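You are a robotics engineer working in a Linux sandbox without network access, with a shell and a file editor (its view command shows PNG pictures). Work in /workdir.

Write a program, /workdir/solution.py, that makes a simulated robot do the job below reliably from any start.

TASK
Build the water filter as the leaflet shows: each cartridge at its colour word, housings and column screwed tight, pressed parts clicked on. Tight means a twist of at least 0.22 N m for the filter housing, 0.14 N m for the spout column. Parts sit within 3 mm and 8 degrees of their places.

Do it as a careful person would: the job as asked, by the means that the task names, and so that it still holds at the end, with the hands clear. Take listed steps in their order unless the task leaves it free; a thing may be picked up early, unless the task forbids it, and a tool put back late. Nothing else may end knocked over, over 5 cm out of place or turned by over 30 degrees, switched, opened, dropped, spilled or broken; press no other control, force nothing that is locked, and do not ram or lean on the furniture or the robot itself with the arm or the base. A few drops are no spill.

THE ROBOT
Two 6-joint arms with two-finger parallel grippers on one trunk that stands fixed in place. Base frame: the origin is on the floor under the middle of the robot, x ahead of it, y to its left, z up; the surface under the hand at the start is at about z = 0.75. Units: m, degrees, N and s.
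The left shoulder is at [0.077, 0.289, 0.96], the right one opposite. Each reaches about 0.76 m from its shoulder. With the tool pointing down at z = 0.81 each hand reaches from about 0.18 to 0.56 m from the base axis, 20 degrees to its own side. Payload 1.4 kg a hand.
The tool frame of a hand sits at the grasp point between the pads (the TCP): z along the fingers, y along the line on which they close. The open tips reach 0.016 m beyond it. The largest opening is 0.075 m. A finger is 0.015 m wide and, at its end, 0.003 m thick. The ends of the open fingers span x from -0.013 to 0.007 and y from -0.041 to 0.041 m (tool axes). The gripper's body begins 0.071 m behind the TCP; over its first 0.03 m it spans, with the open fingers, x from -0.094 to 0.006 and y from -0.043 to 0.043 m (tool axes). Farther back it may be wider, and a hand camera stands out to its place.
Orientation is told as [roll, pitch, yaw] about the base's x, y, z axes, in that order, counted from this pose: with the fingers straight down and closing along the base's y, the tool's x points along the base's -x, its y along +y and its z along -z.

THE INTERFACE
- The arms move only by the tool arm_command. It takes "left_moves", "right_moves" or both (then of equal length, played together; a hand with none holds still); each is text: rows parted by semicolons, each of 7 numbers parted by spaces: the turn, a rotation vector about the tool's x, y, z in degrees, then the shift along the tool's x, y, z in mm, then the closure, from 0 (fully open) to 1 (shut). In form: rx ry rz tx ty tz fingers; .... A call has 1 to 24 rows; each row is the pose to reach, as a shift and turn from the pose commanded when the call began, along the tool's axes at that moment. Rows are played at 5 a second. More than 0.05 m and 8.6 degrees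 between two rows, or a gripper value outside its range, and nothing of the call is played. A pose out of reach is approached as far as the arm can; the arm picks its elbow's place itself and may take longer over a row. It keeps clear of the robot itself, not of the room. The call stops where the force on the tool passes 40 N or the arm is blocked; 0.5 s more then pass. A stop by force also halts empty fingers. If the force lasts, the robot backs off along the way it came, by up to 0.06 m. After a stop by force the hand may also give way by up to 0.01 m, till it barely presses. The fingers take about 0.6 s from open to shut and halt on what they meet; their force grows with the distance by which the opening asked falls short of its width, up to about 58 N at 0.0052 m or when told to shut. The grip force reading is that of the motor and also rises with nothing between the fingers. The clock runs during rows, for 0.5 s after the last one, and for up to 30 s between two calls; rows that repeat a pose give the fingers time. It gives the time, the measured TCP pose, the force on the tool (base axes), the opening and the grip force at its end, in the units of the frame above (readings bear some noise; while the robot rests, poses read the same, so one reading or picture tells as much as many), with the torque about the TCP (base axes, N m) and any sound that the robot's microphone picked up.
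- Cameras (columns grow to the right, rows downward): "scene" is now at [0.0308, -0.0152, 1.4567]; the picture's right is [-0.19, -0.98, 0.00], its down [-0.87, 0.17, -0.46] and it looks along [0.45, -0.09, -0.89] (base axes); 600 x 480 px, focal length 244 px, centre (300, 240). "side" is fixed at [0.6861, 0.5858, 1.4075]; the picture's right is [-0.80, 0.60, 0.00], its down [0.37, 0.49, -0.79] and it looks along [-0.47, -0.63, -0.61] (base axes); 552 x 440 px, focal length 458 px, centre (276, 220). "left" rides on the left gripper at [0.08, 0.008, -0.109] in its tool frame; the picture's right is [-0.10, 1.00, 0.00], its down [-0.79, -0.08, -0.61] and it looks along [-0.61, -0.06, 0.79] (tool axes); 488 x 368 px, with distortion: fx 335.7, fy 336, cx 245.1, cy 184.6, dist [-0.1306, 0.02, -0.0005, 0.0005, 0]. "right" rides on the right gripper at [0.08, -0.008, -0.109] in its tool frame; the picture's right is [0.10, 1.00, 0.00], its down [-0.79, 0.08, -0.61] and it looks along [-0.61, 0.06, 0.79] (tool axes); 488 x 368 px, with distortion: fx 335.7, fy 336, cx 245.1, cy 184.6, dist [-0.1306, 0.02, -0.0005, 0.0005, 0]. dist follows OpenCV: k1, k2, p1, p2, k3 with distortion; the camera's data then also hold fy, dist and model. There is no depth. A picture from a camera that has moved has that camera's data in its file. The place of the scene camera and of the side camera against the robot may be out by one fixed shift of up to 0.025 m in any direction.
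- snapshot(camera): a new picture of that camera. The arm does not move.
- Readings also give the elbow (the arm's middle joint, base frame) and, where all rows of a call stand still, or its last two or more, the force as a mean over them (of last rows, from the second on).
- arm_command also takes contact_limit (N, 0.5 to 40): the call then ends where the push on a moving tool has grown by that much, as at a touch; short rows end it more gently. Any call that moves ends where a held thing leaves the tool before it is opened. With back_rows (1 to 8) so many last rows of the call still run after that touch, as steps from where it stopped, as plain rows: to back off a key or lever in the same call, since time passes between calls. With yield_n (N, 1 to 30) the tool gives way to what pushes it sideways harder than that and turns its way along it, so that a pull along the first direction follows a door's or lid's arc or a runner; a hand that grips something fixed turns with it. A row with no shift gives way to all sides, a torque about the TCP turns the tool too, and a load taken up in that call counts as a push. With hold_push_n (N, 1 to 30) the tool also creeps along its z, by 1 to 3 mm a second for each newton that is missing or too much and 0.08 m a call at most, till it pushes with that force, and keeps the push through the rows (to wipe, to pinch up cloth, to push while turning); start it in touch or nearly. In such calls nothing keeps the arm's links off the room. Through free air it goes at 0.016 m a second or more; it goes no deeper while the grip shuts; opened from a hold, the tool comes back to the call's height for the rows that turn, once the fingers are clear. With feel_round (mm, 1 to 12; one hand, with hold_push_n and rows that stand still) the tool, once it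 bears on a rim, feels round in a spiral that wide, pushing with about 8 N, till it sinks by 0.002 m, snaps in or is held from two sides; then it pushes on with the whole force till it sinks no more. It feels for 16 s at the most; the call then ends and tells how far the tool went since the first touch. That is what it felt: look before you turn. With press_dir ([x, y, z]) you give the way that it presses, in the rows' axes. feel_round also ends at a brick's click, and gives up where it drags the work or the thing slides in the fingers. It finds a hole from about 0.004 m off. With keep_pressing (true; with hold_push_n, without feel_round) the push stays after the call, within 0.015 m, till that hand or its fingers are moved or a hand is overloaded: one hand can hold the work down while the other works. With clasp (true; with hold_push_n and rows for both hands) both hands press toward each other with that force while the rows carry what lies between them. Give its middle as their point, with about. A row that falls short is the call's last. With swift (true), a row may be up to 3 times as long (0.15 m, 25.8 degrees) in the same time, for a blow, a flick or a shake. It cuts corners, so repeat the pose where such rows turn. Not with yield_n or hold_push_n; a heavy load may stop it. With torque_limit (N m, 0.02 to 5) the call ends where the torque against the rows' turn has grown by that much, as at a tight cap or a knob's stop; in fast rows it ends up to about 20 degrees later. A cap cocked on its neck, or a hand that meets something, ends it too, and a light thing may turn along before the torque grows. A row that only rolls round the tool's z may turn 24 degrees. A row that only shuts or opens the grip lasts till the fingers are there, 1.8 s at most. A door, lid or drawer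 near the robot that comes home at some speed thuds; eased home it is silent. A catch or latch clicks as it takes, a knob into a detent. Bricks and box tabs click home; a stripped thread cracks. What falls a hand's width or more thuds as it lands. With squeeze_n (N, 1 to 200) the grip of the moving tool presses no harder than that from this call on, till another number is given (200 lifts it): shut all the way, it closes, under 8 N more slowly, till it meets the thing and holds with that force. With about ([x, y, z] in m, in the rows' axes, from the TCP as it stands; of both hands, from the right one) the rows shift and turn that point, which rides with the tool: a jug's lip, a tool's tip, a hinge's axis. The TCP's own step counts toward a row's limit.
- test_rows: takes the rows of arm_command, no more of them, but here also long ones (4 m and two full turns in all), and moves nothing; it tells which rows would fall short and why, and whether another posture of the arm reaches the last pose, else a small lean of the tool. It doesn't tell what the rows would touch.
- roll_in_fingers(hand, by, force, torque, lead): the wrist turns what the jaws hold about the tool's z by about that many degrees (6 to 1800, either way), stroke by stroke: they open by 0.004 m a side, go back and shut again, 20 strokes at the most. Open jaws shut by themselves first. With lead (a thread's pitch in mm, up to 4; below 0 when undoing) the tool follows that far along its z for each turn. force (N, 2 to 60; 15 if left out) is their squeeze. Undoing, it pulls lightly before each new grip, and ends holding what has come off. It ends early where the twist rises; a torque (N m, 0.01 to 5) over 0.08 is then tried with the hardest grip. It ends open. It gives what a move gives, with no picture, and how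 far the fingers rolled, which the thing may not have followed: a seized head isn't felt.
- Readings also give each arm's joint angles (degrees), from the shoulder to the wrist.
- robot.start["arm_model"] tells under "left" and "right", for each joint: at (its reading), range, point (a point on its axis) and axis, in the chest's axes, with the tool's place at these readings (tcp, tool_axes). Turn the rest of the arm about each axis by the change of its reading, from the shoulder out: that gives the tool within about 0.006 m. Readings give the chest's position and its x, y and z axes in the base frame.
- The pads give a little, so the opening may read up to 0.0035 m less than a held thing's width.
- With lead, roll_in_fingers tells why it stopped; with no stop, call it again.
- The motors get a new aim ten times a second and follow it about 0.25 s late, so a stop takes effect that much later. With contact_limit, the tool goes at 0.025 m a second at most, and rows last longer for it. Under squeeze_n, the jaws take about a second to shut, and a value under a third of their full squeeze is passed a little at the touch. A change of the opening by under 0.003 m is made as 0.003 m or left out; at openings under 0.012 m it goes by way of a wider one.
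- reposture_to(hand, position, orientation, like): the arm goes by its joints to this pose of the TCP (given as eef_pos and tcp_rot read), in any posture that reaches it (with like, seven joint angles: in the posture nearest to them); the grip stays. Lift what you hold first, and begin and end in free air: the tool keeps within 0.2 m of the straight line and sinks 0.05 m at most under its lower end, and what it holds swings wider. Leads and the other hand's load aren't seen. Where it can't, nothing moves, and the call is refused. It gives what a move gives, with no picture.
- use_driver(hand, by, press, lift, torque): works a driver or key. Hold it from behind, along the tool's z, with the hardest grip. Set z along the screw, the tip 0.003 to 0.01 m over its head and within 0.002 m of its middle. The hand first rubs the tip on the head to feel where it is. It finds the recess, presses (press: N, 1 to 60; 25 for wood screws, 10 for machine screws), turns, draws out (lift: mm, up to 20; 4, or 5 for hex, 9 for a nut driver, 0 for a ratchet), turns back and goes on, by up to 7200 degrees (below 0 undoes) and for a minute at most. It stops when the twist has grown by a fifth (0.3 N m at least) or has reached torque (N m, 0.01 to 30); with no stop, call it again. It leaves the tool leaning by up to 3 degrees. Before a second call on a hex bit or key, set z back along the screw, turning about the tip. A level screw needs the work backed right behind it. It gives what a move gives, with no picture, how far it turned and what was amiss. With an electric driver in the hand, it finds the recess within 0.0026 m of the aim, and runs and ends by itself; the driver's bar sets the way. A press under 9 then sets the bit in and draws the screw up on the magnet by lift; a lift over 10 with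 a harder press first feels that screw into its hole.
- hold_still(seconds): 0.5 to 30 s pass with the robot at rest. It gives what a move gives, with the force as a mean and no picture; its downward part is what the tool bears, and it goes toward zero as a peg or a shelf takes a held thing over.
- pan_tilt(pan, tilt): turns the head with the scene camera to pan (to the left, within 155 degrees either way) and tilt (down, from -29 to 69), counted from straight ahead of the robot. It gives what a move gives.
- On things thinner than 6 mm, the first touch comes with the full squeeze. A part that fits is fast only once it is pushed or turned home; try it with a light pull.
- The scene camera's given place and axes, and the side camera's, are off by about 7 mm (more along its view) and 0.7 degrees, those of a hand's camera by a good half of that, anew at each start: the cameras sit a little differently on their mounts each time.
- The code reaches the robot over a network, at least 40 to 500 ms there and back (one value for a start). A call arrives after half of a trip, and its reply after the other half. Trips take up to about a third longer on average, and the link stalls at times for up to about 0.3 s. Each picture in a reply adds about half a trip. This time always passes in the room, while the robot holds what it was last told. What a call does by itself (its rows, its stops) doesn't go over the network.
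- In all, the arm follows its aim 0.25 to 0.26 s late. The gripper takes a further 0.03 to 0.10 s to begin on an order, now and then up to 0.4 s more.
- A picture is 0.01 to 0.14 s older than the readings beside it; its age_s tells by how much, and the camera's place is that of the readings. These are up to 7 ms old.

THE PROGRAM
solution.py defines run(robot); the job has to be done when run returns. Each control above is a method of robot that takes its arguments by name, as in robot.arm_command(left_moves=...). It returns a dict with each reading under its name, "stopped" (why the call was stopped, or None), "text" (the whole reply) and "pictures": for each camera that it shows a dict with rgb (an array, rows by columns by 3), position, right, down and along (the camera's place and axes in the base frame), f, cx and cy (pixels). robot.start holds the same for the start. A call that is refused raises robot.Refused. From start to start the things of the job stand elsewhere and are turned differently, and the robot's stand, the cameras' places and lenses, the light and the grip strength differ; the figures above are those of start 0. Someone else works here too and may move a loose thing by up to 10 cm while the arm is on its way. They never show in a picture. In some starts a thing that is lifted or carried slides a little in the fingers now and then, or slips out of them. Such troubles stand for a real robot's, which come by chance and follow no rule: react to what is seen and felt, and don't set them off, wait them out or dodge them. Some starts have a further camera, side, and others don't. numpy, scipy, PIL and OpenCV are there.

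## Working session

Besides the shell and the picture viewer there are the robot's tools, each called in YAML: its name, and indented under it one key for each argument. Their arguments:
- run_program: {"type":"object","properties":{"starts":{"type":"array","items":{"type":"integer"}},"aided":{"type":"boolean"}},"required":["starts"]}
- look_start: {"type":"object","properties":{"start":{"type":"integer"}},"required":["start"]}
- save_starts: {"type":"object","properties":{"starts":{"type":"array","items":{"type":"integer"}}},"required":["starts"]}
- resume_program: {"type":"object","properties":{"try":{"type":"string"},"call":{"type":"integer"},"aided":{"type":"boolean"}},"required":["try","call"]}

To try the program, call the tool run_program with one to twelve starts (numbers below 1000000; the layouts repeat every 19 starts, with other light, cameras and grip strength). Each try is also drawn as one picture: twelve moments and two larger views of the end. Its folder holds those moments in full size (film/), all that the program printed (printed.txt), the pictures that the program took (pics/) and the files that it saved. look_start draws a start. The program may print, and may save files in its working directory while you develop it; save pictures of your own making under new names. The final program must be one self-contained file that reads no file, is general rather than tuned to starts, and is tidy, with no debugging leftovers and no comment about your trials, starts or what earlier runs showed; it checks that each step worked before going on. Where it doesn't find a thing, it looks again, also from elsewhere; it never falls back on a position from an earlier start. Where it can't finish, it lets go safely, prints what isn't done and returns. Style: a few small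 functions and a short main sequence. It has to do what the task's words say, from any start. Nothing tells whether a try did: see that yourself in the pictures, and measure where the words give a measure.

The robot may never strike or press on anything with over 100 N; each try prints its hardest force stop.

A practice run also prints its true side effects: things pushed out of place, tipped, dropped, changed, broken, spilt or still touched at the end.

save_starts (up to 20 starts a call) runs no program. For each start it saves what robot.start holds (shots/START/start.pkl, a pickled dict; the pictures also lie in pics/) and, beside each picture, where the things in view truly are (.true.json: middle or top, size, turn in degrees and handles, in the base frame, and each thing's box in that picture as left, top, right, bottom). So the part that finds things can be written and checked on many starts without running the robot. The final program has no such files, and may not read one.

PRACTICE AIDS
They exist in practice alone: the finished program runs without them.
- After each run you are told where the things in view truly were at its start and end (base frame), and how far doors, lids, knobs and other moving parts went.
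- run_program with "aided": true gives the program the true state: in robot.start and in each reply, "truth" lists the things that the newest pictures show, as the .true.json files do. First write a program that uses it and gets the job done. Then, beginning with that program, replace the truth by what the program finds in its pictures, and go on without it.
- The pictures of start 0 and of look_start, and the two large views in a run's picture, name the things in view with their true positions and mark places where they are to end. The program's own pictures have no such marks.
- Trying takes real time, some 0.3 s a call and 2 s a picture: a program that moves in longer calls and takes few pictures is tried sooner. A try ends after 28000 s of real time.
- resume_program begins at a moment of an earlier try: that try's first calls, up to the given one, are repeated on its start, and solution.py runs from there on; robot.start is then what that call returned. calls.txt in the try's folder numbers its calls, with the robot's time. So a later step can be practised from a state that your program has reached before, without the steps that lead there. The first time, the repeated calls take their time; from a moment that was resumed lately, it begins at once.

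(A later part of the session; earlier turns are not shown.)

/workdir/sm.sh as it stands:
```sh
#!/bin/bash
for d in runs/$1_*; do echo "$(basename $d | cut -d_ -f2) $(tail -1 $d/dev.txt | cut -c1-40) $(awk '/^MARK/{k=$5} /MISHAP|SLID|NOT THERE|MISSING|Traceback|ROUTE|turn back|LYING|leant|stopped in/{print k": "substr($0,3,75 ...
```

run_program:
  starts: [201,206,203,204,208,211,220,239,225,244,222,223]
  aided: true

```text
start 201: the program ran to its end; ended at 425 s after 222 calls; force stops 0; side effects: none; picture: runs/035_start201/film.png
truly, at the start (base frame, m): filter base middle [0.35, -0.04, 0.776], turned -90.0 degrees; housing seal middle [0.425, -0.246, 0.764], turned -168.0 degrees; sediment cartridge middle [0.268, 0.252, 0.808], turned -91.0 degrees; cartridge cap middle [0.175, 0.344, 0.761], turned -91.0 degrees; housing seal middle [0.405, -0.335, 0.763], turned -90.0 degrees; carbon cartridge middle [0.266, 0.162, 0.808], turned -91.0 degrees; cartridge cap middle [0.173, 0.255, 0.761], turned -91.0 degrees; housing seal middle [0.438, -0.418, 0.764], turned 46.0 degrees; mineral cartridge middle [0.27, 0.342, 0.808], turned -91.0 degrees; cartridge cap middle [0.171, 0.165, 0.761], turned -91.0 degrees; inlet strainer middle [0.205, -0.235, 0.764], turned -90.0 degrees; flow limiter middle [0.3, -0.235, 0.764], turned -90.0 degrees; filter housing middle [0.487, 0.331, 0.816], turned -117.0 degrees; filter housing middle [0.368, 0.25, 0.82], turned -91.0 degrees; filter housing middle [0.366, 0.16, 0.82], turned -91.0 degrees; inlet elbow middle [0.213, -0.3, 0.772], turned -90.0 degrees
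truly, at the end (base frame, m): filter base middle [0.35, -0.04, 0.776], turned -90.0 degrees; housing seal middle [0.425, -0.246, 0.764], turned -168.0 degrees; sediment cartridge middle [0.373, 0.042, 0.834], turned -137.0 degrees; cartridge cap middle [0.372, -0.04, 0.887], turned -47.0 degrees; housing seal middle [0.405, -0.335, 0.763], turned -90.0 degrees; carbon cartridge middle [0.372, -0.04, 0.834], turned -107.0 degrees; cartridge cap middle [0.372, 0.041, 0.887], turned -32.0 degrees; housing seal middle [0.438, -0.418, 0.764], turned 46.0 degrees; mineral cartridge middle [0.374, -0.122, 0.834], turned -138.0 degrees; cartridge cap middle [0.373, -0.122, 0.887], turned 118.0 degrees; inlet strainer middle [0.205, -0.235, 0.764], turned -90.0 degrees; flow limiter middle [0.3, -0.235, 0.764], turned -90.0 degrees; filter housing middle [0.487, 0.331, 0.816], turned -117.0 degrees; filter housing middle [0.368, 0.25, 0.82], turned -91.0 degrees; filter housing middle [0.366, 0.16, 0.82], turned -91.0 degrees; inlet elbow middle [0.213, -0.3, 0.772], turned -90.0 degrees

start 206: the program ran to its end; ended at 408 s after 169 calls; force stops 0; side effects: none; picture: runs/035_start206/film.png
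truly, at the start (base frame, m): filter base middle [0.462, -0.044, 0.776], turned -88.0 degrees; housing seal middle [0.505, -0.245, 0.763], turned -90.0 degrees; sediment cartridge middle [0.393, 0.251, 0.808], turned -2.0 degrees; cartridge cap middle [0.3, 0.159, 0.761], turned -2.0 degrees; housing seal middle [0.495, -0.332, 0.763], turned 86.0 degrees; carbon cartridge middle [0.483, 0.248, 0.808], turned -2.0 degrees; cartridge cap middle [0.39, 0.156, 0.761], turned -2.0 degrees; housing seal middle [0.474, -0.431, 0.761], turned -176.0 degrees; mineral cartridge middle [0.303, 0.254, 0.808], turned -2.0 degrees; cartridge cap middle [0.48, 0.153, 0.761], turned -2.0 degrees; inlet strainer middle [0.305, -0.235, 0.764], turned -90.0 degrees; flow limiter middle [0.4, -0.235, 0.764], turned -90.0 degrees; filter housing middle [0.307, 0.354, 0.82], turned -2.0 degrees; filter housing middle [0.625, 0.292, 0.816], turned 99.0 degrees; filter housing middle [0.487, 0.348, 0.82], turned -2.0 degrees; inlet elbow middle [0.313, -0.3, 0.772], turned -90.0 degrees
truly, at the end (base frame, m): filter base middle [0.462, -0.043, 0.776], turned -88.0 degrees; housing seal middle [0.505, -0.245, 0.763], turned -90.0 degrees; sediment cartridge middle [0.393, 0.251, 0.808], turned -2.0 degrees; cartridge cap middle [0.3, 0.159, 0.761], turned -2.0 degrees; housing seal middle [0.495, -0.332, 0.763], turned 86.0 degrees; carbon cartridge middle [0.483, 0.248, 0.808], turned -2.0 degrees; cartridge cap middle [0.39, 0.156, 0.761], turned -2.0 degrees; housing seal middle [0.474, -0.431, 0.761], turned -176.0 degrees; mineral cartridge middle [0.303, 0.254, 0.808], turned -2.0 degrees; cartridge cap middle [0.48, 0.153, 0.761], turned -2.0 degrees; inlet strainer middle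 [0.305, -0.235, 0.764], turned -90.0 degrees; flow limiter middle [0.4, -0.235, 0.764], turned -90.0 degrees; filter housing middle [0.307, 0.354, 0.82], turned -2.0 degrees; filter housing middle [0.625, 0.292, 0.816], turned 99.0 degrees; filter housing middle [0.487, 0.348, 0.82], turned -2.0 degrees; inlet elbow middle [0.313, -0.3, 0.772], turned -90.0 degrees

start 203: the program ran to its end; ended at 359 s after 175 calls; force stops 0; side effects: none; picture: runs/035_start203/film.png
truly, at the start (base frame, m): filter base middle [0.55, -0.09, 0.776], turned -90.0 degrees; housing seal middle [0.552, -0.286, 0.76], turned -36.0 degrees; sediment cartridge middle [0.5, 0.205, 0.808], turned -90.0 degrees; cartridge cap middle [0.405, 0.295, 0.761], turned -90.0 degrees; housing seal middle [0.589, -0.382, 0.763], turned -90.0 degrees; carbon cartridge middle [0.5, 0.115, 0.808], turned -90.0 degrees; cartridge cap middle [0.405, 0.205, 0.761], turned -90.0 degrees; housing seal middle [0.556, -0.471, 0.762], turned 88.0 degrees; mineral cartridge middle [0.5, 0.295, 0.808], turned -90.0 degrees; cartridge cap middle [0.405, 0.115, 0.761], turned -90.0 degrees; inlet strainer middle [0.39, -0.281, 0.764], turned -90.0 degrees; flow limiter middle [0.485, -0.282, 0.764], turned -90.0 degrees; filter housing middle [0.743, 0.346, 0.816], turned 118.0 degrees; filter housing middle [0.706, 0.204, 0.816], turned 6.0 degrees; filter housing middle [0.6, 0.115, 0.82], turned -90.0 degrees; inlet elbow middle [0.397, -0.346, 0.772], turned -90.0 degrees
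truly, at the end (base frame, m): filter base middle [0.55, -0.09, 0.776], turned -90.0 degrees; housing seal middle [0.552, -0.286, 0.76], turned -36.0 degrees; sediment cartridge middle [0.5, 0.205, 0.808], turned -90.0 degrees; cartridge cap middle [0.405, 0.295, 0.761], turned -90.0 degrees; housing seal middle [0.589, -0.382, 0.763], turned -90.0 degrees; carbon cartridge middle [0.5, 0.115, 0.808], turned -90.0 degrees; cartridge cap middle [0.405, 0.205, 0.761], turned -90.0 degrees; housing seal middle [0.556, -0.471, 0.762], turned 88.0 degrees; mineral cartridge middle [0.5, 0.295, 0.808], turned -90.0 degrees; cartridge cap middle [0.405, 0.115, 0.761], turned -90.0 degrees; inlet strainer middle [0.39, -0.281, 0.764], turned -90.0 degrees; flow limiter middle [0.485, -0.282, 0.764], turned -90.0 degrees; filter housing middle [0.743, 0.346, 0.816], turned 118.0 degrees; filter housing middle [0.706, 0.204, 0.816], turned 6.0 degrees; filter housing middle [0.6, 0.115, 0.82], turned -90.0 degrees; inlet elbow middle [0.397, -0.346, 0.772], turned -90.0 degrees

start 204: the program ran to its end; ended at 424 s after 179 calls; force stops 0; side effects: none; picture: runs/035_start204/film.png
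truly, at the start (base frame, m): filter base middle [0.5, -0.04, 0.776], turned -90.0 degrees; housing seal middle [0.619, -0.135, 0.752], turned 66.0 degrees; sediment cartridge middle [0.45, 0.255, 0.808], turned -90.0 degrees; cartridge cap middle [0.355, 0.345, 0.761], turned -90.0 degrees; housing seal middle [0.566, -0.281, 0.76], turned 86.0 degrees; carbon cartridge middle [0.45, 0.165, 0.808], turned -90.0 degrees; cartridge cap middle [0.355, 0.255, 0.761], turned -90.0 degrees; housing seal middle [0.534, -0.444, 0.76], turned 17.0 degrees; mineral cartridge middle [0.45, 0.345, 0.808], turned -90.0 degrees; cartridge cap middle [0.355, 0.165, 0.761], turned -90.0 degrees; inlet strainer middle [0.355, -0.235, 0.764], turned -90.0 degrees; flow limiter middle [0.45, -0.235, 0.764], turned -90.0 degrees; filter housing middle [0.544, 0.462, 0.816], turned -4.0 degrees; filter housing middle [0.55, 0.255, 0.82], turned -90.0 degrees; filter housing middle [0.55, 0.165, 0.82], turned -90.0 degrees; inlet elbow middle [0.363, -0.3, 0.772], turned -90.0 degrees
truly, at the end (base frame, m): filter base middle [0.5, -0.04, 0.776], turned -90.0 degrees; housing seal middle [0.619, -0.135, 0.752], turned 66.0 degrees; sediment cartridge middle [0.45, 0.255, 0.808], turned -90.0 degrees; cartridge cap middle [0.355, 0.345, 0.761], turned -90.0 degrees; housing seal middle [0.566, -0.281, 0.76], turned 86.0 degrees; carbon cartridge middle [0.45, 0.165, 0.808], turned -90.0 degrees; cartridge cap middle [0.355, 0.255, 0.761], turned -90.0 degrees; housing seal middle [0.534, -0.444, 0.76], turned 17.0 degrees; mineral cartridge middle [0.45, 0.345, 0.808], turned -90.0 degrees; cartridge cap middle [0.355, 0.165, 0.761], turned -90.0 degrees; inlet strainer middle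 [0.355, -0.235, 0.764], turned -90.0 degrees; flow limiter middle [0.45, -0.235, 0.764], turned -90.0 degrees; filter housing middle [0.544, 0.462, 0.816], turned -4.0 degrees; filter housing middle [0.55, 0.255, 0.82], turned -90.0 degrees; filter housing middle [0.55, 0.165, 0.82], turned -90.0 degrees; inlet elbow middle [0.363, -0.3, 0.772], turned -90.0 degrees

start 208: the program ran to its end; ended at 363 s after 172 calls; force stops 0; side effects: none; picture: runs/035_start208/film.png
truly, at the start (base frame, m): filter base middle [0.5, -0.14, 0.776], turned -90.0 degrees; housing seal middle [0.611, -0.219, 0.752], turned 175.0 degrees; sediment cartridge middle [0.426, 0.152, 0.808], turned -89.0 degrees; cartridge cap middle [0.33, 0.24, 0.761], turned -89.0 degrees; housing seal middle [0.565, -0.355, 0.764], turned -63.0 degrees; carbon cartridge middle [0.428, 0.062, 0.808], turned -89.0 degrees; cartridge cap middle [0.331, 0.15, 0.761], turned -89.0 degrees; housing seal middle [0.512, -0.529, 0.762], turned -113.0 degrees; mineral cartridge middle [0.425, 0.242, 0.808], turned -89.0 degrees; cartridge cap middle [0.333, 0.06, 0.761], turned -89.0 degrees; inlet strainer middle [0.332, -0.334, 0.764], turned -91.0 degrees; flow limiter middle [0.427, -0.335, 0.764], turned -91.0 degrees; filter housing middle [0.506, 0.244, 0.82], turned -127.0 degrees; filter housing middle [0.526, 0.153, 0.82], turned -89.0 degrees; filter housing middle [0.528, 0.063, 0.82], turned -89.0 degrees; inlet elbow middle [0.339, -0.399, 0.772], turned -91.0 degrees
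truly, at the end (base frame, m): filter base middle [0.5, -0.14, 0.776], turned -90.0 degrees; housing seal middle [0.611, -0.219, 0.752], turned 175.0 degrees; sediment cartridge middle [0.426, 0.152, 0.808], turned -89.0 degrees; cartridge cap middle [0.33, 0.24, 0.761], turned -89.0 degrees; housing seal middle [0.565, -0.355, 0.764], turned -63.0 degrees; carbon cartridge middle [0.428, 0.062, 0.808], turned -89.0 degrees; cartridge cap middle [0.331, 0.15, 0.761], turned -89.0 degrees; housing seal middle [0.512, -0.529, 0.762], turned -113.0 degrees; mineral cartridge middle [0.425, 0.242, 0.808], turned -89.0 degrees; cartridge cap middle [0.333, 0.06, 0.761], turned -89.0 degrees; inlet strainer middle [0.332, -0.334, 0.764], turned -91.0 degrees; flow limiter middle [0.427, -0.335, 0.764], turned -91.0 degrees; filter housing middle [0.506, 0.244, 0.82], turned -127.0 degrees; filter housing middle [0.526, 0.153, 0.82], turned -89.0 degrees; filter housing middle [0.528, 0.063, 0.82], turned -89.0 degrees; inlet elbow middle [0.339, -0.399, 0.772], turned -91.0 degrees

start 211: the program ran to its end; ended at 410 s after 172 calls; force stops 0; side effects: none; picture: runs/035_start211/film.png
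truly, at the start (base frame, m): filter base middle [0.5, -0.14, 0.776], turned -90.0 degrees; housing seal middle [0.555, -0.345, 0.763], turned -90.0 degrees; sediment cartridge middle [0.45, 0.155, 0.808], turned -90.0 degrees; cartridge cap middle [0.355, 0.245, 0.761], turned -90.0 degrees; housing seal middle [0.555, -0.435, 0.763], turned -90.0 degrees; carbon cartridge middle [0.45, 0.065, 0.808], turned -90.0 degrees; cartridge cap middle [0.355, 0.155, 0.761], turned -90.0 degrees; housing seal middle [0.545, -0.55, 0.761], turned -75.0 degrees; mineral cartridge middle [0.45, 0.245, 0.808], turned -90.0 degrees; cartridge cap middle [0.355, 0.065, 0.761], turned -90.0 degrees; inlet strainer middle [0.355, -0.335, 0.764], turned -90.0 degrees; flow limiter middle [0.45, -0.335, 0.764], turned -90.0 degrees; filter housing middle [0.527, 0.238, 0.82], turned -117.0 degrees; filter housing middle [0.658, 0.18, 0.816], turned 36.0 degrees; filter housing middle [0.55, 0.065, 0.82], turned -90.0 degrees; inlet elbow middle [0.363, -0.4, 0.772], turned -90.0 degrees
truly, at the end (base frame, m): filter base middle [0.5, -0.14, 0.776], turned -90.0 degrees; housing seal middle [0.555, -0.345, 0.763], turned -90.0 degrees; sediment cartridge middle [0.45, 0.155, 0.808], turned -90.0 degrees; cartridge cap middle [0.355, 0.245, 0.761], turned -90.0 degrees; housing seal middle [0.555, -0.435, 0.763], turned -90.0 degrees; carbon cartridge middle [0.45, 0.065, 0.808], turned -90.0 degrees; cartridge cap middle [0.355, 0.155, 0.761], turned -90.0 degrees; housing seal middle [0.545, -0.55, 0.761], turned -75.0 degrees; mineral cartridge middle [0.45, 0.245, 0.808], turned -90.0 degrees; cartridge cap middle [0.355, 0.065, 0.761], turned -90.0 degrees; inlet strainer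 middle [0.355, -0.335, 0.764], turned -90.0 degrees; flow limiter middle [0.45, -0.335, 0.764], turned -90.0 degrees; filter housing middle [0.527, 0.238, 0.82], turned -117.0 degrees; filter housing middle [0.658, 0.18, 0.816], turned 36.0 degrees; filter housing middle [0.55, 0.065, 0.82], turned -90.0 degrees; inlet elbow middle [0.363, -0.4, 0.772], turned -90.0 degrees

start 220: the program ran to its end; ended at 428 s after 223 calls; force stops 0; side effects: none; picture: runs/035_start220/film.png
truly, at the start (base frame, m): filter base middle [0.35, -0.04, 0.776], turned -90.0 degrees; housing seal middle [0.425, -0.246, 0.764], turned -168.0 degrees; sediment cartridge middle [0.268, 0.252, 0.808], turned -91.0 degrees; cartridge cap middle [0.175, 0.344, 0.761], turned -91.0 degrees; housing seal middle [0.405, -0.335, 0.763], turned -90.0 degrees; carbon cartridge middle [0.266, 0.162, 0.808], turned -91.0 degrees; cartridge cap middle [0.173, 0.255, 0.761], turned -91.0 degrees; housing seal middle [0.438, -0.418, 0.764], turned 46.0 degrees; mineral cartridge middle [0.27, 0.342, 0.808], turned -91.0 degrees; cartridge cap middle [0.171, 0.165, 0.761], turned -91.0 degrees; inlet strainer middle [0.205, -0.235, 0.764], turned -90.0 degrees; flow limiter middle [0.3, -0.235, 0.764], turned -90.0 degrees; filter housing middle [0.487, 0.331, 0.816], turned -117.0 degrees; filter housing middle [0.368, 0.25, 0.82], turned -91.0 degrees; filter housing middle [0.366, 0.16, 0.82], turned -91.0 degrees; inlet elbow middle [0.213, -0.3, 0.772], turned -90.0 degrees
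truly, at the end (base frame, m): filter base middle [0.35, -0.04, 0.776], turned -90.0 degrees; housing seal middle [0.425, -0.246, 0.764], turned -168.0 degrees; sediment cartridge middle [0.372, 0.042, 0.834], turned -107.0 degrees; cartridge cap middle [0.372, -0.04, 0.887], turned -46.0 degrees; housing seal middle [0.405, -0.335, 0.763], turned -90.0 degrees; carbon cartridge middle [0.372, -0.04, 0.834], turned -106.0 degrees; cartridge cap middle [0.372, 0.041, 0.887], turned -31.0 degrees; housing seal middle [0.438, -0.418, 0.764], turned 46.0 degrees; mineral cartridge middle [0.373, -0.122, 0.834], turned -137.0 degrees; cartridge cap middle [0.373, -0.123, 0.887], turned -139.0 degrees; inlet strainer middle [0.205, -0.235, 0.764], turned -90.0 degrees; flow limiter middle [0.3, -0.235, 0.764], turned -90.0 degrees; filter housing middle [0.487, 0.331, 0.816], turned -117.0 degrees; filter housing middle [0.368, 0.25, 0.82], turned -91.0 degrees; filter housing middle [0.366, 0.16, 0.82], turned -91.0 degrees; inlet elbow middle [0.213, -0.3, 0.772], turned -90.0 degrees

start 239: the program ran to its end; ended at 496 s after 239 calls; force stops 0; side effects: none; picture: runs/035_start239/film.png
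truly, at the start (base frame, m): filter base middle [0.35, -0.04, 0.776], turned -90.0 degrees; housing seal middle [0.425, -0.246, 0.764], turned -168.0 degrees; sediment cartridge middle [0.268, 0.252, 0.808], turned -91.0 degrees; cartridge cap middle [0.175, 0.344, 0.761], turned -91.0 degrees; housing seal middle [0.405, -0.335, 0.763], turned -90.0 degrees; carbon cartridge middle [0.266, 0.162, 0.808], turned -91.0 degrees; cartridge cap middle [0.173, 0.255, 0.761], turned -91.0 degrees; housing seal middle [0.438, -0.418, 0.764], turned 46.0 degrees; mineral cartridge middle [0.27, 0.342, 0.808], turned -91.0 degrees; cartridge cap middle [0.171, 0.165, 0.761], turned -91.0 degrees; inlet strainer middle [0.205, -0.235, 0.764], turned -90.0 degrees; flow limiter middle [0.3, -0.235, 0.764], turned -90.0 degrees; filter housing middle [0.487, 0.331, 0.816], turned -117.0 degrees; filter housing middle [0.368, 0.25, 0.82], turned -91.0 degrees; filter housing middle [0.366, 0.16, 0.82], turned -91.0 degrees; inlet elbow middle [0.213, -0.3, 0.772], turned -90.0 degrees
truly, at the end (base frame, m): filter base middle [0.35, -0.04, 0.776], turned -90.0 degrees; housing seal middle [0.425, -0.246, 0.764], turned -168.0 degrees; sediment cartridge middle [0.373, 0.042, 0.834], turned -107.0 degrees; cartridge cap middle [0.372, -0.039, 0.887], turned -47.0 degrees; housing seal middle [0.405, -0.335, 0.763], turned -90.0 degrees; carbon cartridge middle [0.372, -0.04, 0.834], turned -106.0 degrees; cartridge cap middle [0.373, 0.042, 0.887], turned -31.0 degrees; housing seal middle [0.438, -0.418, 0.764], turned 46.0 degrees; mineral cartridge middle [0.374, -0.122, 0.834], turned -137.0 degrees; cartridge cap middle [0.374, -0.122, 0.887], turned 107.0 degrees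; inlet strainer middle [0.205, -0.235, 0.764], turned -90.0 degrees; flow limiter middle [0.3, -0.235, 0.764], turned -90.0 degrees; filter housing middle [0.487, 0.331, 0.816], turned -117.0 degrees; filter housing middle [0.368, 0.25, 0.82], turned -91.0 degrees; filter housing middle [0.366, 0.16, 0.82], turned -91.0 degrees; inlet elbow middle [0.213, -0.3, 0.772], turned -90.0 degrees

start 225: the program ran to its end; ended at 357 s after 175 calls; force stops 0; side effects: none; picture: runs/035_start225/film.png
truly, at the start (base frame, m): filter base middle [0.462, -0.044, 0.776], turned -88.0 degrees; housing seal middle [0.505, -0.245, 0.763], turned -90.0 degrees; sediment cartridge middle [0.393, 0.251, 0.808], turned -2.0 degrees; cartridge cap middle [0.3, 0.159, 0.761], turned -2.0 degrees; housing seal middle [0.495, -0.332, 0.763], turned 86.0 degrees; carbon cartridge middle [0.483, 0.248, 0.808], turned -2.0 degrees; cartridge cap middle [0.39, 0.156, 0.761], turned -2.0 degrees; housing seal middle [0.474, -0.431, 0.761], turned -176.0 degrees; mineral cartridge middle [0.303, 0.254, 0.808], turned -2.0 degrees; cartridge cap middle [0.48, 0.153, 0.761], turned -2.0 degrees; inlet strainer middle [0.305, -0.235, 0.764], turned -90.0 degrees; flow limiter middle [0.4, -0.235, 0.764], turned -90.0 degrees; filter housing middle [0.307, 0.354, 0.82], turned -2.0 degrees; filter housing middle [0.625, 0.292, 0.816], turned 99.0 degrees; filter housing middle [0.487, 0.348, 0.82], turned -2.0 degrees; inlet elbow middle [0.313, -0.3, 0.772], turned -90.0 degrees
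truly, at the end (base frame, m): filter base middle [0.462, -0.044, 0.776], turned -88.0 degrees; housing seal middle [0.505, -0.245, 0.763], turned -90.0 degrees; sediment cartridge middle [0.393, 0.251, 0.808], turned -2.0 degrees; cartridge cap middle [0.3, 0.159, 0.761], turned -2.0 degrees; housing seal middle [0.495, -0.332, 0.763], turned 86.0 degrees; carbon cartridge middle [0.483, 0.248, 0.808], turned -2.0 degrees; cartridge cap middle [0.39, 0.156, 0.761], turned -2.0 degrees; housing seal middle [0.474, -0.431, 0.761], turned -176.0 degrees; mineral cartridge middle [0.303, 0.254, 0.808], turned -2.0 degrees; cartridge cap middle [0.48, 0.153, 0.761], turned -2.0 degrees; inlet strainer middle [0.305, -0.235, 0.764], turned -90.0 degrees; flow limiter middle [0.4, -0.235, 0.764], turned -90.0 degrees; filter housing middle [0.307, 0.354, 0.82], turned -2.0 degrees; filter housing middle [0.625, 0.292, 0.816], turned 99.0 degrees; filter housing middle [0.487, 0.348, 0.82], turned -2.0 degrees; inlet elbow middle [0.313, -0.3, 0.772], turned -90.0 degrees

start 244: the program ran to its end; ended at 384 s after 188 calls; force stops 0; side effects: none; picture: runs/035_start244/film.png
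truly, at the start (base frame, m): filter base middle [0.462, -0.044, 0.776], turned -88.0 degrees; housing seal middle [0.505, -0.245, 0.763], turned -90.0 degrees; sediment cartridge middle [0.393, 0.251, 0.808], turned -2.0 degrees; cartridge cap middle [0.3, 0.159, 0.761], turned -2.0 degrees; housing seal middle [0.495, -0.332, 0.763], turned 86.0 degrees; carbon cartridge middle [0.483, 0.248, 0.808], turned -2.0 degrees; cartridge cap middle [0.39, 0.156, 0.761], turned -2.0 degrees; housing seal middle [0.474, -0.431, 0.761], turned -176.0 degrees; mineral cartridge middle [0.303, 0.254, 0.808], turned -2.0 degrees; cartridge cap middle [0.48, 0.153, 0.761], turned -2.0 degrees; inlet strainer middle [0.305, -0.235, 0.764], turned -90.0 degrees; flow limiter middle [0.4, -0.235, 0.764], turned -90.0 degrees; filter housing middle [0.307, 0.354, 0.82], turned -2.0 degrees; filter housing middle [0.625, 0.292, 0.816], turned 99.0 degrees; filter housing middle [0.487, 0.348, 0.82], turned -2.0 degrees; inlet elbow middle [0.313, -0.3, 0.772], turned -90.0 degrees
truly, at the end (base frame, m): filter base middle [0.462, -0.044, 0.776], turned -88.0 degrees; housing seal middle [0.505, -0.245, 0.763], turned -90.0 degrees; sediment cartridge middle [0.393, 0.251, 0.808], turned -2.0 degrees; cartridge cap middle [0.3, 0.159, 0.761], turned -2.0 degrees; housing seal middle [0.495, -0.332, 0.763], turned 86.0 degrees; carbon cartridge middle [0.483, 0.248, 0.808], turned -2.0 degrees; cartridge cap middle [0.39, 0.156, 0.761], turned -2.0 degrees; housing seal middle [0.474, -0.431, 0.761], turned -176.0 degrees; mineral cartridge middle [0.303, 0.254, 0.808], turned -2.0 degrees; cartridge cap middle [0.48, 0.153, 0.761], turned -2.0 degrees; inlet strainer middle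 [0.305, -0.235, 0.764], turned -90.0 degrees; flow limiter middle [0.4, -0.235, 0.764], turned -90.0 degrees; filter housing middle [0.307, 0.354, 0.82], turned -2.0 degrees; filter housing middle [0.625, 0.292, 0.816], turned 99.0 degrees; filter housing middle [0.487, 0.348, 0.82], turned -2.0 degrees; inlet elbow middle [0.313, -0.3, 0.772], turned -90.0 degrees

start 222: the program ran to its end; ended at 391 s after 198 calls; force stops 0; side effects: none; picture: runs/035_start222/film.png
truly, at the start (base frame, m): filter base middle [0.55, -0.09, 0.776], turned -90.0 degrees; housing seal middle [0.552, -0.286, 0.76], turned -36.0 degrees; sediment cartridge middle [0.5, 0.205, 0.808], turned -90.0 degrees; cartridge cap middle [0.405, 0.295, 0.761], turned -90.0 degrees; housing seal middle [0.589, -0.382, 0.763], turned -90.0 degrees; carbon cartridge middle [0.5, 0.115, 0.808], turned -90.0 degrees; cartridge cap middle [0.405, 0.205, 0.761], turned -90.0 degrees; housing seal middle [0.556, -0.471, 0.762], turned 88.0 degrees; mineral cartridge middle [0.5, 0.295, 0.808], turned -90.0 degrees; cartridge cap middle [0.405, 0.115, 0.761], turned -90.0 degrees; inlet strainer middle [0.39, -0.281, 0.764], turned -90.0 degrees; flow limiter middle [0.485, -0.282, 0.764], turned -90.0 degrees; filter housing middle [0.743, 0.346, 0.816], turned 118.0 degrees; filter housing middle [0.706, 0.204, 0.816], turned 6.0 degrees; filter housing middle [0.6, 0.115, 0.82], turned -90.0 degrees; inlet elbow middle [0.397, -0.346, 0.772], turned -90.0 degrees
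truly, at the end (base frame, m): filter base middle [0.55, -0.09, 0.776], turned -90.0 degrees; housing seal middle [0.552, -0.287, 0.76], turned -36.0 degrees; sediment cartridge middle [0.5, 0.205, 0.808], turned -90.0 degrees; cartridge cap middle [0.405, 0.295, 0.761], turned -90.0 degrees; housing seal middle [0.589, -0.383, 0.763], turned -90.0 degrees; carbon cartridge middle [0.5, 0.115, 0.808], turned -90.0 degrees; cartridge cap middle [0.405, 0.205, 0.761], turned -90.0 degrees; housing seal middle [0.556, -0.472, 0.762], turned 88.0 degrees; mineral cartridge middle [0.5, 0.295, 0.808], turned -90.0 degrees; cartridge cap middle [0.405, 0.115, 0.761], turned -90.0 degrees; inlet strainer middle [0.39, -0.281, 0.764], turned -90.0 degrees; flow limiter middle [0.485, -0.282, 0.764], turned -90.0 degrees; filter housing middle [0.743, 0.346, 0.816], turned 118.0 degrees; filter housing middle [0.706, 0.204, 0.816], turned 6.0 degrees; filter housing middle [0.6, 0.115, 0.82], turned -90.0 degrees; inlet elbow middle [0.398, -0.347, 0.772], turned -90.0 degrees

start 223: the program ran to its end; ended at 377 s after 169 calls; force stops 0; side effects: none; picture: runs/035_start223/film.png
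truly, at the start (base frame, m): filter base middle [0.5, -0.04, 0.776], turned -90.0 degrees; housing seal middle [0.619, -0.135, 0.752], turned 66.0 degrees; sediment cartridge middle [0.45, 0.255, 0.808], turned -90.0 degrees; cartridge cap middle [0.355, 0.345, 0.761], turned -90.0 degrees; housing seal middle [0.566, -0.281, 0.76], turned 86.0 degrees; carbon cartridge middle [0.45, 0.165, 0.808], turned -90.0 degrees; cartridge cap middle [0.355, 0.255, 0.761], turned -90.0 degrees; housing seal middle [0.534, -0.444, 0.76], turned 17.0 degrees; mineral cartridge middle [0.45, 0.345, 0.808], turned -90.0 degrees; cartridge cap middle [0.355, 0.165, 0.761], turned -90.0 degrees; inlet strainer middle [0.355, -0.235, 0.764], turned -90.0 degrees; flow limiter middle [0.45, -0.235, 0.764], turned -90.0 degrees; filter housing middle [0.544, 0.462, 0.816], turned -4.0 degrees; filter housing middle [0.55, 0.255, 0.82], turned -90.0 degrees; filter housing middle [0.55, 0.165, 0.82], turned -90.0 degrees; inlet elbow middle [0.363, -0.3, 0.772], turned -90.0 degrees
truly, at the end (base frame, m): filter base middle [0.5, -0.04, 0.776], turned -90.0 degrees; housing seal middle [0.619, -0.135, 0.752], turned 66.0 degrees; sediment cartridge middle [0.45, 0.255, 0.808], turned -90.0 degrees; cartridge cap middle [0.355, 0.345, 0.761], turned -90.0 degrees; housing seal middle [0.566, -0.281, 0.76], turned 86.0 degrees; carbon cartridge middle [0.45, 0.165, 0.808], turned -90.0 degrees; cartridge cap middle [0.355, 0.255, 0.761], turned -90.0 degrees; housing seal middle [0.534, -0.444, 0.76], turned 17.0 degrees; mineral cartridge middle [0.45, 0.345, 0.808], turned -90.0 degrees; cartridge cap middle [0.355, 0.165, 0.761], turned -90.0 degrees; inlet strainer middle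 [0.355, -0.235, 0.764], turned -90.0 degrees; flow limiter middle [0.45, -0.235, 0.764], turned -90.0 degrees; filter housing middle [0.544, 0.462, 0.816], turned -4.0 degrees; filter housing middle [0.55, 0.255, 0.82], turned -90.0 degrees; filter housing middle [0.55, 0.165, 0.82], turned -90.0 degrees; inlet elbow middle [0.363, -0.3, 0.772], turned -90.0 degrees
```

```bash
cd /workdir; ./sm.sh 035 | cut -c1-260; for s in 206 203 204 208 211 225 244 222 223; do echo "== $s"; awk '/MARK.*spout/{p=1} p' runs/035_start$s/dev.txt | grep -v "base\|lag\|width\|MARK\|END\|'heard'" | cut -c1-100 | head -24; done | sed 's/^ *//; s/  */ /g' | head -150
```

```text
start201 END 222 t=425 cpu 76 rss 263 
start203 END 175 t=359 cpu 57 rss 270 
start204 END 179 t=424 cpu 60 rss 270 18: turn back 5.7 0.01 0.0077|
start206 END 169 t=408 cpu 61 rss 270 
start208 END 172 t=363 cpu 58 rss 272 : MISSING seal|
start211 END 172 t=410 cpu 60 rss 274 
start220 END 223 t=428 cpu 69 rss 268 16: NOT THERE|
start222 END 198 t=391 cpu 58 rss 273 18: turn back 5.3 0.08 0.0081|
start223 END 169 t=376 cpu 59 rss 273 
start225 END 175 t=357 cpu 61 rss 270 
start239 END 239 t=496 cpu 70 rss 267 
start244 END 188 t=384 cpu 57 rss 273 
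== 206
plan spout [ 412. -440. 754.] 0.3 right direct p20 y0 p20 y1 level 46
#142 fit spout q 0.57 seen 0.65 [ 0.2 0. -1. ] [1.3 1.8 0.6] z 754.3
#145 fit spout q 0.60 seen 0.95 [0.1 0.1 0.8] [-3.8 0.1 4.5] z 758.2
at grasp [ 0.1 -0.2 0.1 -0.5 0. -0.1]
#149 fit spout held q 0.59 seen 0.65 [ 0.5 -0.1 0.4] [-1.3 -0.3 2.3] z 795.6
#149 fit spout held q 0.60 seen 0.63 [ 0.4 -0.2 0.4] [-1.8 -0.2 2.7] z 796.1
#151 fit spout held q 0.63 seen 0.59 [ 0. -0.5 0.8] [ 0. 0.3 -0.3] z 863.9
#151 fit spout held q 0.64 seen 0.59 [ 0.1 -1.1 0.8] [-0.4 0.4 -0.3] z 863.9
#151 fit column q 0.42 seen 0.43 [-0.3 0.1 0. ] [-0.9 -0.2 -0.2] z 779.8
offset [0. 0.]
peck tries 2 miss [0.9 0.6] depth -1.5
offset [-1.7 0. ]
peck tries 1 miss [ 0.1 -0.7] depth 9.4
pushed [-0.1 0.1 -0. -0.3 -0.5 0.8]
push 7 [0, 0] -0.6 [-1.3, -1.0, 8.6] [-0.02, 0.06, -0.01]
push 10 [0, 0] -1.7 [-1.4, -0.4, 11.6] [-0.01, 0.03, -0.03]
push 14 [0, 0] -3.3 snap [0.2, -1.0, 14.6] [-0.09, 0.19, 0.0]
eased [-0. 0.2 -0.2 -1.3 -0. 0.3]
#167 fit spout q 0.46 seen 0.67 [-0.4 0.5 -1.6] [-0.7 0.5 -0.1] z 839.9
== 203
plan spout [ 492. -488. 754.] 0.2 right direct p20 y0 p20 y0 level 46
#152 fit spout q 0.49 seen 0.70 [ 0. 0. -0.3] [ 3.2 -2.4 -0.2] z 753.5
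#155 fit spout q 0.63 seen 0.95 [-0. 0. -0.1] [-1.7 -0.4 1.3] z 755.0
at grasp [-0.3 0.1 -0.1 -0.8 0.6 1.8]
#158 fit spout held q 0.65 seen 0.70 [-0.1 0.3 0.2] [-0. 0.1 0.7] z 787.5
#158 fit spout held q 0.63 seen 0.69 [-0.2 0.2 0.2] [-0.9 0.1 1.7] z 788.5
#160 fit spout held q 0.51 seen 0.70 [0.1 0.5 0.4] [ 0.2 0.2 -0.1] z 863.3
#160 fit spout held q 0.48 seen 0.71 [-0.2 0.5 0.3] [-0.6 0.3 0.8] z 864.2
#160 fit column q 0.54 seen 0.40 [-0.4 0.1 0. ] [-1.6 -0.2 -0.4] z 779.6
offset [0. 0.]
peck tries 2 miss [ 0.5 -0. ] depth 4.9
pushed [ 0.1 0. 0.1 0.3 -0.6 0.3]
push 7 [0, 0] -1.0 [0.0, -0.9, 7.1] [-0.01, 0.01, -0.03]
push 10 [0, 0] -1.8 [0.9, 0.6, 11.2] [-0.05, 0.03, -0.04]
push 14 [0, 0] -3.9 snap [-1.8, -0.7, 13.8] [-0.1, 0.05, -0.02]
eased [-0.1 0.6 -0.1 -0.7 0.7 -0.5]
#173 fit spout q 0.52 seen 0.65 [0. 0.2 4.3] [-0.2 0.3 -0.9] z 839.1
== 204
plan spout [ 462. -442. 754.] 0.3 right direct p20 y0 p20 y0 level 46
#141 fit spout q 0.68 seen 0.76 [0.2 0. 0.1] [1.3 1.2 0.9] z 754.6
#144 fit spout q 0.59 seen 0.92 [ 0.1 0.1 -0. ] [-1. -0.2 2. ] z 755.7
at grasp [-0.2 0.1 -0.2 -1.1 -0.1 1. ]
#147 fit spout held q 0.66 seen 0.71 [-0.8 0.7 -0.1] [-0.3 0.6 1.1] z 790.7
#147 fit spout held q 0.58 seen 0.72 [-0.5 2. -0. ] [ 1.9 0.6 -0.5] z 789.1
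#149 fit spout held q 0.52 seen 0.69 [-0.3 -0.1 -0. ] [-0.9 0.3 0.8] z 862.7
#149 fit spout held q 0.52 seen 0.67 [-0.6 -0.8 0. ] [-3. 0.5 2.9] z 864.8
#149 fit column q 0.43 seen 0.44 [-0.4 0. -0. ] [-0.3 -0.7 -0.4] z 779.6
offset [0. 0.]
peck tries 1 miss [-0.1 -0.2] depth 2.1
offset [1.7 0. ]
peck tries 2 miss [-0.4 0.2] depth 0.3
offset [-1.7 0. ]
peck tries 2 miss [-0.3 -0.7] depth 3.9
pushed [ 0.1 0.3 0.1 -1. -0.8 0.9]
push 7 [0, 0] -0.3 [-2.8, -2.3, 7.5] [0.0, 0.0, 0.04]
push 10 [0, 0] -1.1 [0.3, -0.7, 13.3] [-0.01, 0.03, 0.02]
push 14 [0, 0] -2.6 snap [1.1, 0.7, 16.7] [0.09, 0.09, -0.01]
eased [-0. 0.2 0.1 -0.8 -1.3 0.7]
#169 fit spout q 0.43 seen 0.75 [ 0.8 -0. 5.7] [ 0.5 -0.5 -0.7] z 839.3
turn back 5.7 0.01 0.0077
#177 fit spout q 0.39 seen 0.73 [ 0.2 0. -3. ] [-0.8 0.1 -1.2] z 838.8
== 208
plan spout [ 438. -542. 754.] 0.3 right direct p20 y0 p20 y0 level 46
#144 fit spout q 0.45 seen 0.65 [-0.1 0. -0.5] [ 0.3 -0.4 1.6] z 755.3
#147 fit spout q 0.63 seen 0.97 [-0.2 -0. -0.4] [-2.8 -0.1 3. ] z 756.7
at grasp [-0.2 0.3 0.1 1.6 0.2 4.2]
#151 fit spout held q 0.63 seen 0.63 [-0.3 0.9 -0.7] [-0.7 0.6 2.8] z 790.0
#151 fit spout held q 0.61 seen 0.60 [-0.1 1.4 -0.5] [-0.2 0.5 2.8] z 790.0
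#153 fit spout held q 0.64 seen 0.62 [-0.1 0.2 -0.2] [ 0.7 0. -0.8] z 865.1
#153 fit spout held q 0.63 seen 0.63 [-0.1 0.4 -0.4] [ 1.5 -0. -1.5] z 864.4
#153 fit column q 0.47 seen 0.56 [-0.1 0. 0. ] [-0.4 -0.2 0.2] z 780.2
offset [0. 0.]
peck tries 1 miss [-0.3 0.3] depth -3.1
offset [-3.4 0. ]
peck tries 2 miss [0.5 0.7] depth 9.3
pushed [ 0.3 0.1 0.2 -0.3 -0.8 0.9]
push 7 [0, 0] 0.0 [-0.6, 0.4, 7.6] [-0.03, -0.04, -0.02]
push 10 [0, 0] -0.6 [0.3, 0.5, 11.5] [0.02, -0.03, 0.01]
push 14 [0, 0] -1.3 [-0.2, -0.9, 15.6] [-0.01, -0.11, -0.01]
push 18 [0, 0] -2.6 snap [0.9, -1.3, 20.1] [0.11, 0.02, 0.01]
eased [ 0.3 0.3 0. -1. -0.6 -0. ]
#170 fit spout q 0.52 seen 0.76 [-0.5 0. -0.8] [-1.5 0.3 -0.6] z 839.4
== 211
plan spout [ 462. -542. 754.] 0.3 right direct p20 y0 p20 y0 level 46
#144 fit spout q 0.57 seen 0.65 [-0.1 0. -0.8] [ 3.5 -1.7 0.4] z 754.1
#147 fit spout q 0.63 seen 0.92 [-0.1 0.1 0.9] [-1.9 0. 2.2] z 755.9
at grasp [ 0.1 -0.1 1. 0.9 -0.1 2.9]
#150 fit spout held q 0.63 seen 0.65 [-0.7 0.9 -0.1] [-0.3 0.3 1.2] z 788.8
#150 fit spout held q 0.64 seen 0.65 [-0.8 1.1 -0.2] [-0.2 0.3 1.3] z 788.8
#152 fit spout held q 0.48 seen 0.65 [-0.3 -0.3 0.3] [-1.9 0.5 1.6] z 867.0
#152 fit spout held q 0.53 seen 0.64 [-0.4 -0.6 0.2] [-2.3 0.4 2.1] z 867.4
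#152 fit column q 0.44 seen 0.51 [-0.2 0.1 0. ] [-1.6 -0.2 -0.4] z 779.6
offset [0. 0.]
peck tries 2 miss [0.6 0.1] depth -4.1
offset [-3.4 0. ]
peck tries 3 miss [-0.5 0.7] depth 5.9
pushed [-0. 0.3 -0.1 -2.2 -1. 0.4]
push 7 [0, 0] -0.4 [0.4, -0.8, 8.7] [0.02, 0.02, 0.0]
push 10 [0, 0] -1.0 [-1.3, 0.1, 11.3] [0.0, -0.04, 0.0]
push 14 [0, 0] -2.4 snap [0.6, -0.5, 15.3] [0.12, 0.0, 0.02]
eased [-0. 0.3 -0.2 -2.7 0.2 -0.1]
#170 fit spout q 0.48 seen 0.66 [-0.2 0.3 4.6] [-0.2 0.4 -0.6] z 839.4
== 225
plan spout [ 408. -436. 754.] 0.3 right direct p20 y0 p20 y1 level 46
#146 fit spout q 0.53 seen 0.60 [ 0.1 0. -0. ] [ 2.9 -1.1 0.4] z 754.1
#149 fit spout q 0.63 seen 0.94 [ 0. 0.1 -0.1] [-2.5 -0.4 3.4] z 757.1
at grasp [ 0.1 -0.2 -0.1 -0.6 -0.2 2.9]
#152 fit spout held q 0.66 seen 0.65 [-0.3 0.6 -0. ] [-1.3 0.3 1.4] z 794.0
#152 fit spout held q 0.68 seen 0.65 [-0.4 0.6 0. ] [-1.4 0.3 1.9] z 794.5
#154 fit spout held q 0.53 seen 0.67 [-0. -0.3 0.6] [-1. 0.4 0.5] z 863.7
#154 fit spout held q 0.52 seen 0.67 [-0.2 -0.4 0.6] [-1.4 0.5 1. ] z 864.2
#154 fit column q 0.43 seen 0.33 [-0.1 0. 0. ] [-0.3 -0.3 -0.1] z 779.9
offset [0. 0.]
peck tries 4 miss [ 0.2 -0.8] depth -1.8
offset [-1.7 0. ]
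peck tries 2 miss [ 0.8 -0.3] depth 10.3
pushed [-0. 0.2 0. 0.5 -1. 0.7]
push 7 [0, 0] -0.6 [-0.9, -0.9, 8.2] [-0.05, 0.12, 0.02]
push 10 [0, 0] -1.5 [-1.8, -1.0, 12.8] [-0.03, 0.07, 0.0]
push 14 [0, 0] -2.8 snap [0.2, -1.1, 17.4] [0.15, 0.06, 0.06]
eased [ 0.1 0.1 -0.1 0.2 -0.2 0.5]
#173 fit spout q 0.38 seen 0.58 [-0.2 0.3 3.3] [-0. 0. -1.4] z 838.6
== 244
plan spout [ 408. -436. 754.] 0.3 right direct p20 y0 p20 y1 level 46
#159 fit spout q 0.53 seen 0.74 [-0. -0. -0.5] [ 3.2 -0.4 0.8] z 754.5
#162 fit spout q 0.56 seen 0.93 [-0. -0. 0.5] [-1.7 -0.6 2.8] z 756.5
at grasp [ 0.1 0. 0.4 -1.3 -0.1 1.3]
#165 fit spout held q 0.63 seen 0.68 [-0.4 1.1 2.1] [-4.1 0.5 -3.4] z 789.2
#165 fit spout held q 0.62 seen 0.70 [-0.3 1.6 1.9] [-2.7 0.5 -4.4] z 788.3
#167 fit spout held q 0.53 seen 0.68 [-0.3 -0. -0.3] [-0.1 0.2 -0.6] z 865.5
#167 fit spout held q 0.55 seen 0.68 [-0.6 -1. -0.8] [ 0.5 0.4 -1.7] z 864.4
#167 fit column q 0.42 seen 0.32 [-0.2 0.1 0. ] [-0.6 -0.6 -0.3] z 779.7
offset [0. 0.]
peck tries 3 miss [0.4 0.9] depth -2.7
offset [-3.4 0. ]
peck tries 3 miss [-1.1 0.6] depth 8.8
pushed [-0. -0.1 0.1 -0.5 -1.4 1. ]
push 7 [0, 0] -0.2 [1.6, 0.8, 10.0] [-0.02, 0.12, 0.03]
push 10 [0, 0] -0.8 [-0.6, -0.1, 11.6] [-0.04, 0.08, 0.02]
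push 14 [0, 0] -3.0 snap [-1.4, -1.4, 15.4] [0.01, 0.21, -0.01]
eased [ 0.1 0.4 -0.2 -1. -0.9 0.3]
#186 fit spout q 0.38 seen 0.73 [ 0.1 -0.1 3.4] [-0. -0.7 -0.1] z 839.9
== 222
plan spout [ 490. -488. 754.] 0.2 right direct p20 y0 p20 y0 level 46
#161 fit spout q 0.49 seen 0.62 [-0. 0. 0.1] [ 0.6 -7.2 -1.1] z 752.6
#164 fit spout q 0.38 seen 0.92 [ 0.4 -0.2 -2.3] [2.6 1.8 1.4] z 755.1
at grasp [-0.7 0.1 -2.2 1.5 -2.8 -0.6]
#167 fit spout held q 0.58 seen 0.65 [-1. 0.3 2.7] [-0.6 1.1 1.1] z 789.5
#167 fit spout held q 0.61 seen 0.63 [-1.4 0.1 2.5] [-1.7 1.3 2. ] z 790.4
```

```bash
cd /workdir && wc -l src/*.py && cat src/k_job.py
```

```text
   169 src/a_geometry.py
    26 src/b_words.py
     1 src/blob.py
   169 src/c_view.py
   144 src/d_rig.py
    69 src/dev.py
   231 src/e_hand.py
   155 src/f_shapes.py
   131 src/g_find.py
   305 src/h_bench.py
   172 src/i_plan.py
   466 src/j_skills.py
    43 src/k_job.py
  2081 total


# ---------------------------------------------------------------- the job

def leaflet(rig):
    """The parts and their places on the base, in the leaflet's order."""
    colours = 'white cartridge', 'black cartridge', 'orange cartridge'
    sockets = sorted(range(3), key=lambda k: carry(rig.base(), SOCKETS[k])[1])
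    return ([('seal', SOCKETS[k]) for k in sockets] + [(colours[k], SOCKETS[k]) for k in sockets]
            + [(kind, SOCKETS[k]) for kind in ('cap', 'housing') for k in sockets]
            + [('strainer', INLET), ('limiter', OUTLET), ('elbow', INLET), ('column', OUTLET), ('knob', PIN), ('spout', OUTLET)])


def persist(bench, action, *arguments):
    """Does a step, and tries again after a mishap."""
    for attempt in range(6):
        try:
            if attempt:
                recover(bench, keep=attempt % 2 or arguments[:1] == ('spout',))
            return action(bench, *arguments)
        except Mishap as mishap:
            say('  MISHAP', mishap)
            trouble = mishap
    raise Unfinished(trouble)


def run(robot):
    bench, steps = Bench(robot), None
    try:
        persist(bench, Bench.take_stock)
        steps = leaflet(bench.rig)
        while steps:
            kind, place = steps[0]
            mark(bench, steps)
            persist(bench, mount, kind, flat(*place + UP * PARTS[kind].seat * MM, -np.pi / 2))
            steps.pop(0)
    except Unfinished as trouble:
        print(f'Stopped: {trouble}. Not mounted:', ', '.join(kind for kind, _ in steps) if steps else 'all parts')
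        with contextlib.suppress(Mishap):
            recover(bench, keep=False)
    for hand in bench.hands:
        with contextlib.suppress(Mishap):
            hand.go(*bench.route(hand, hand.parking))
```

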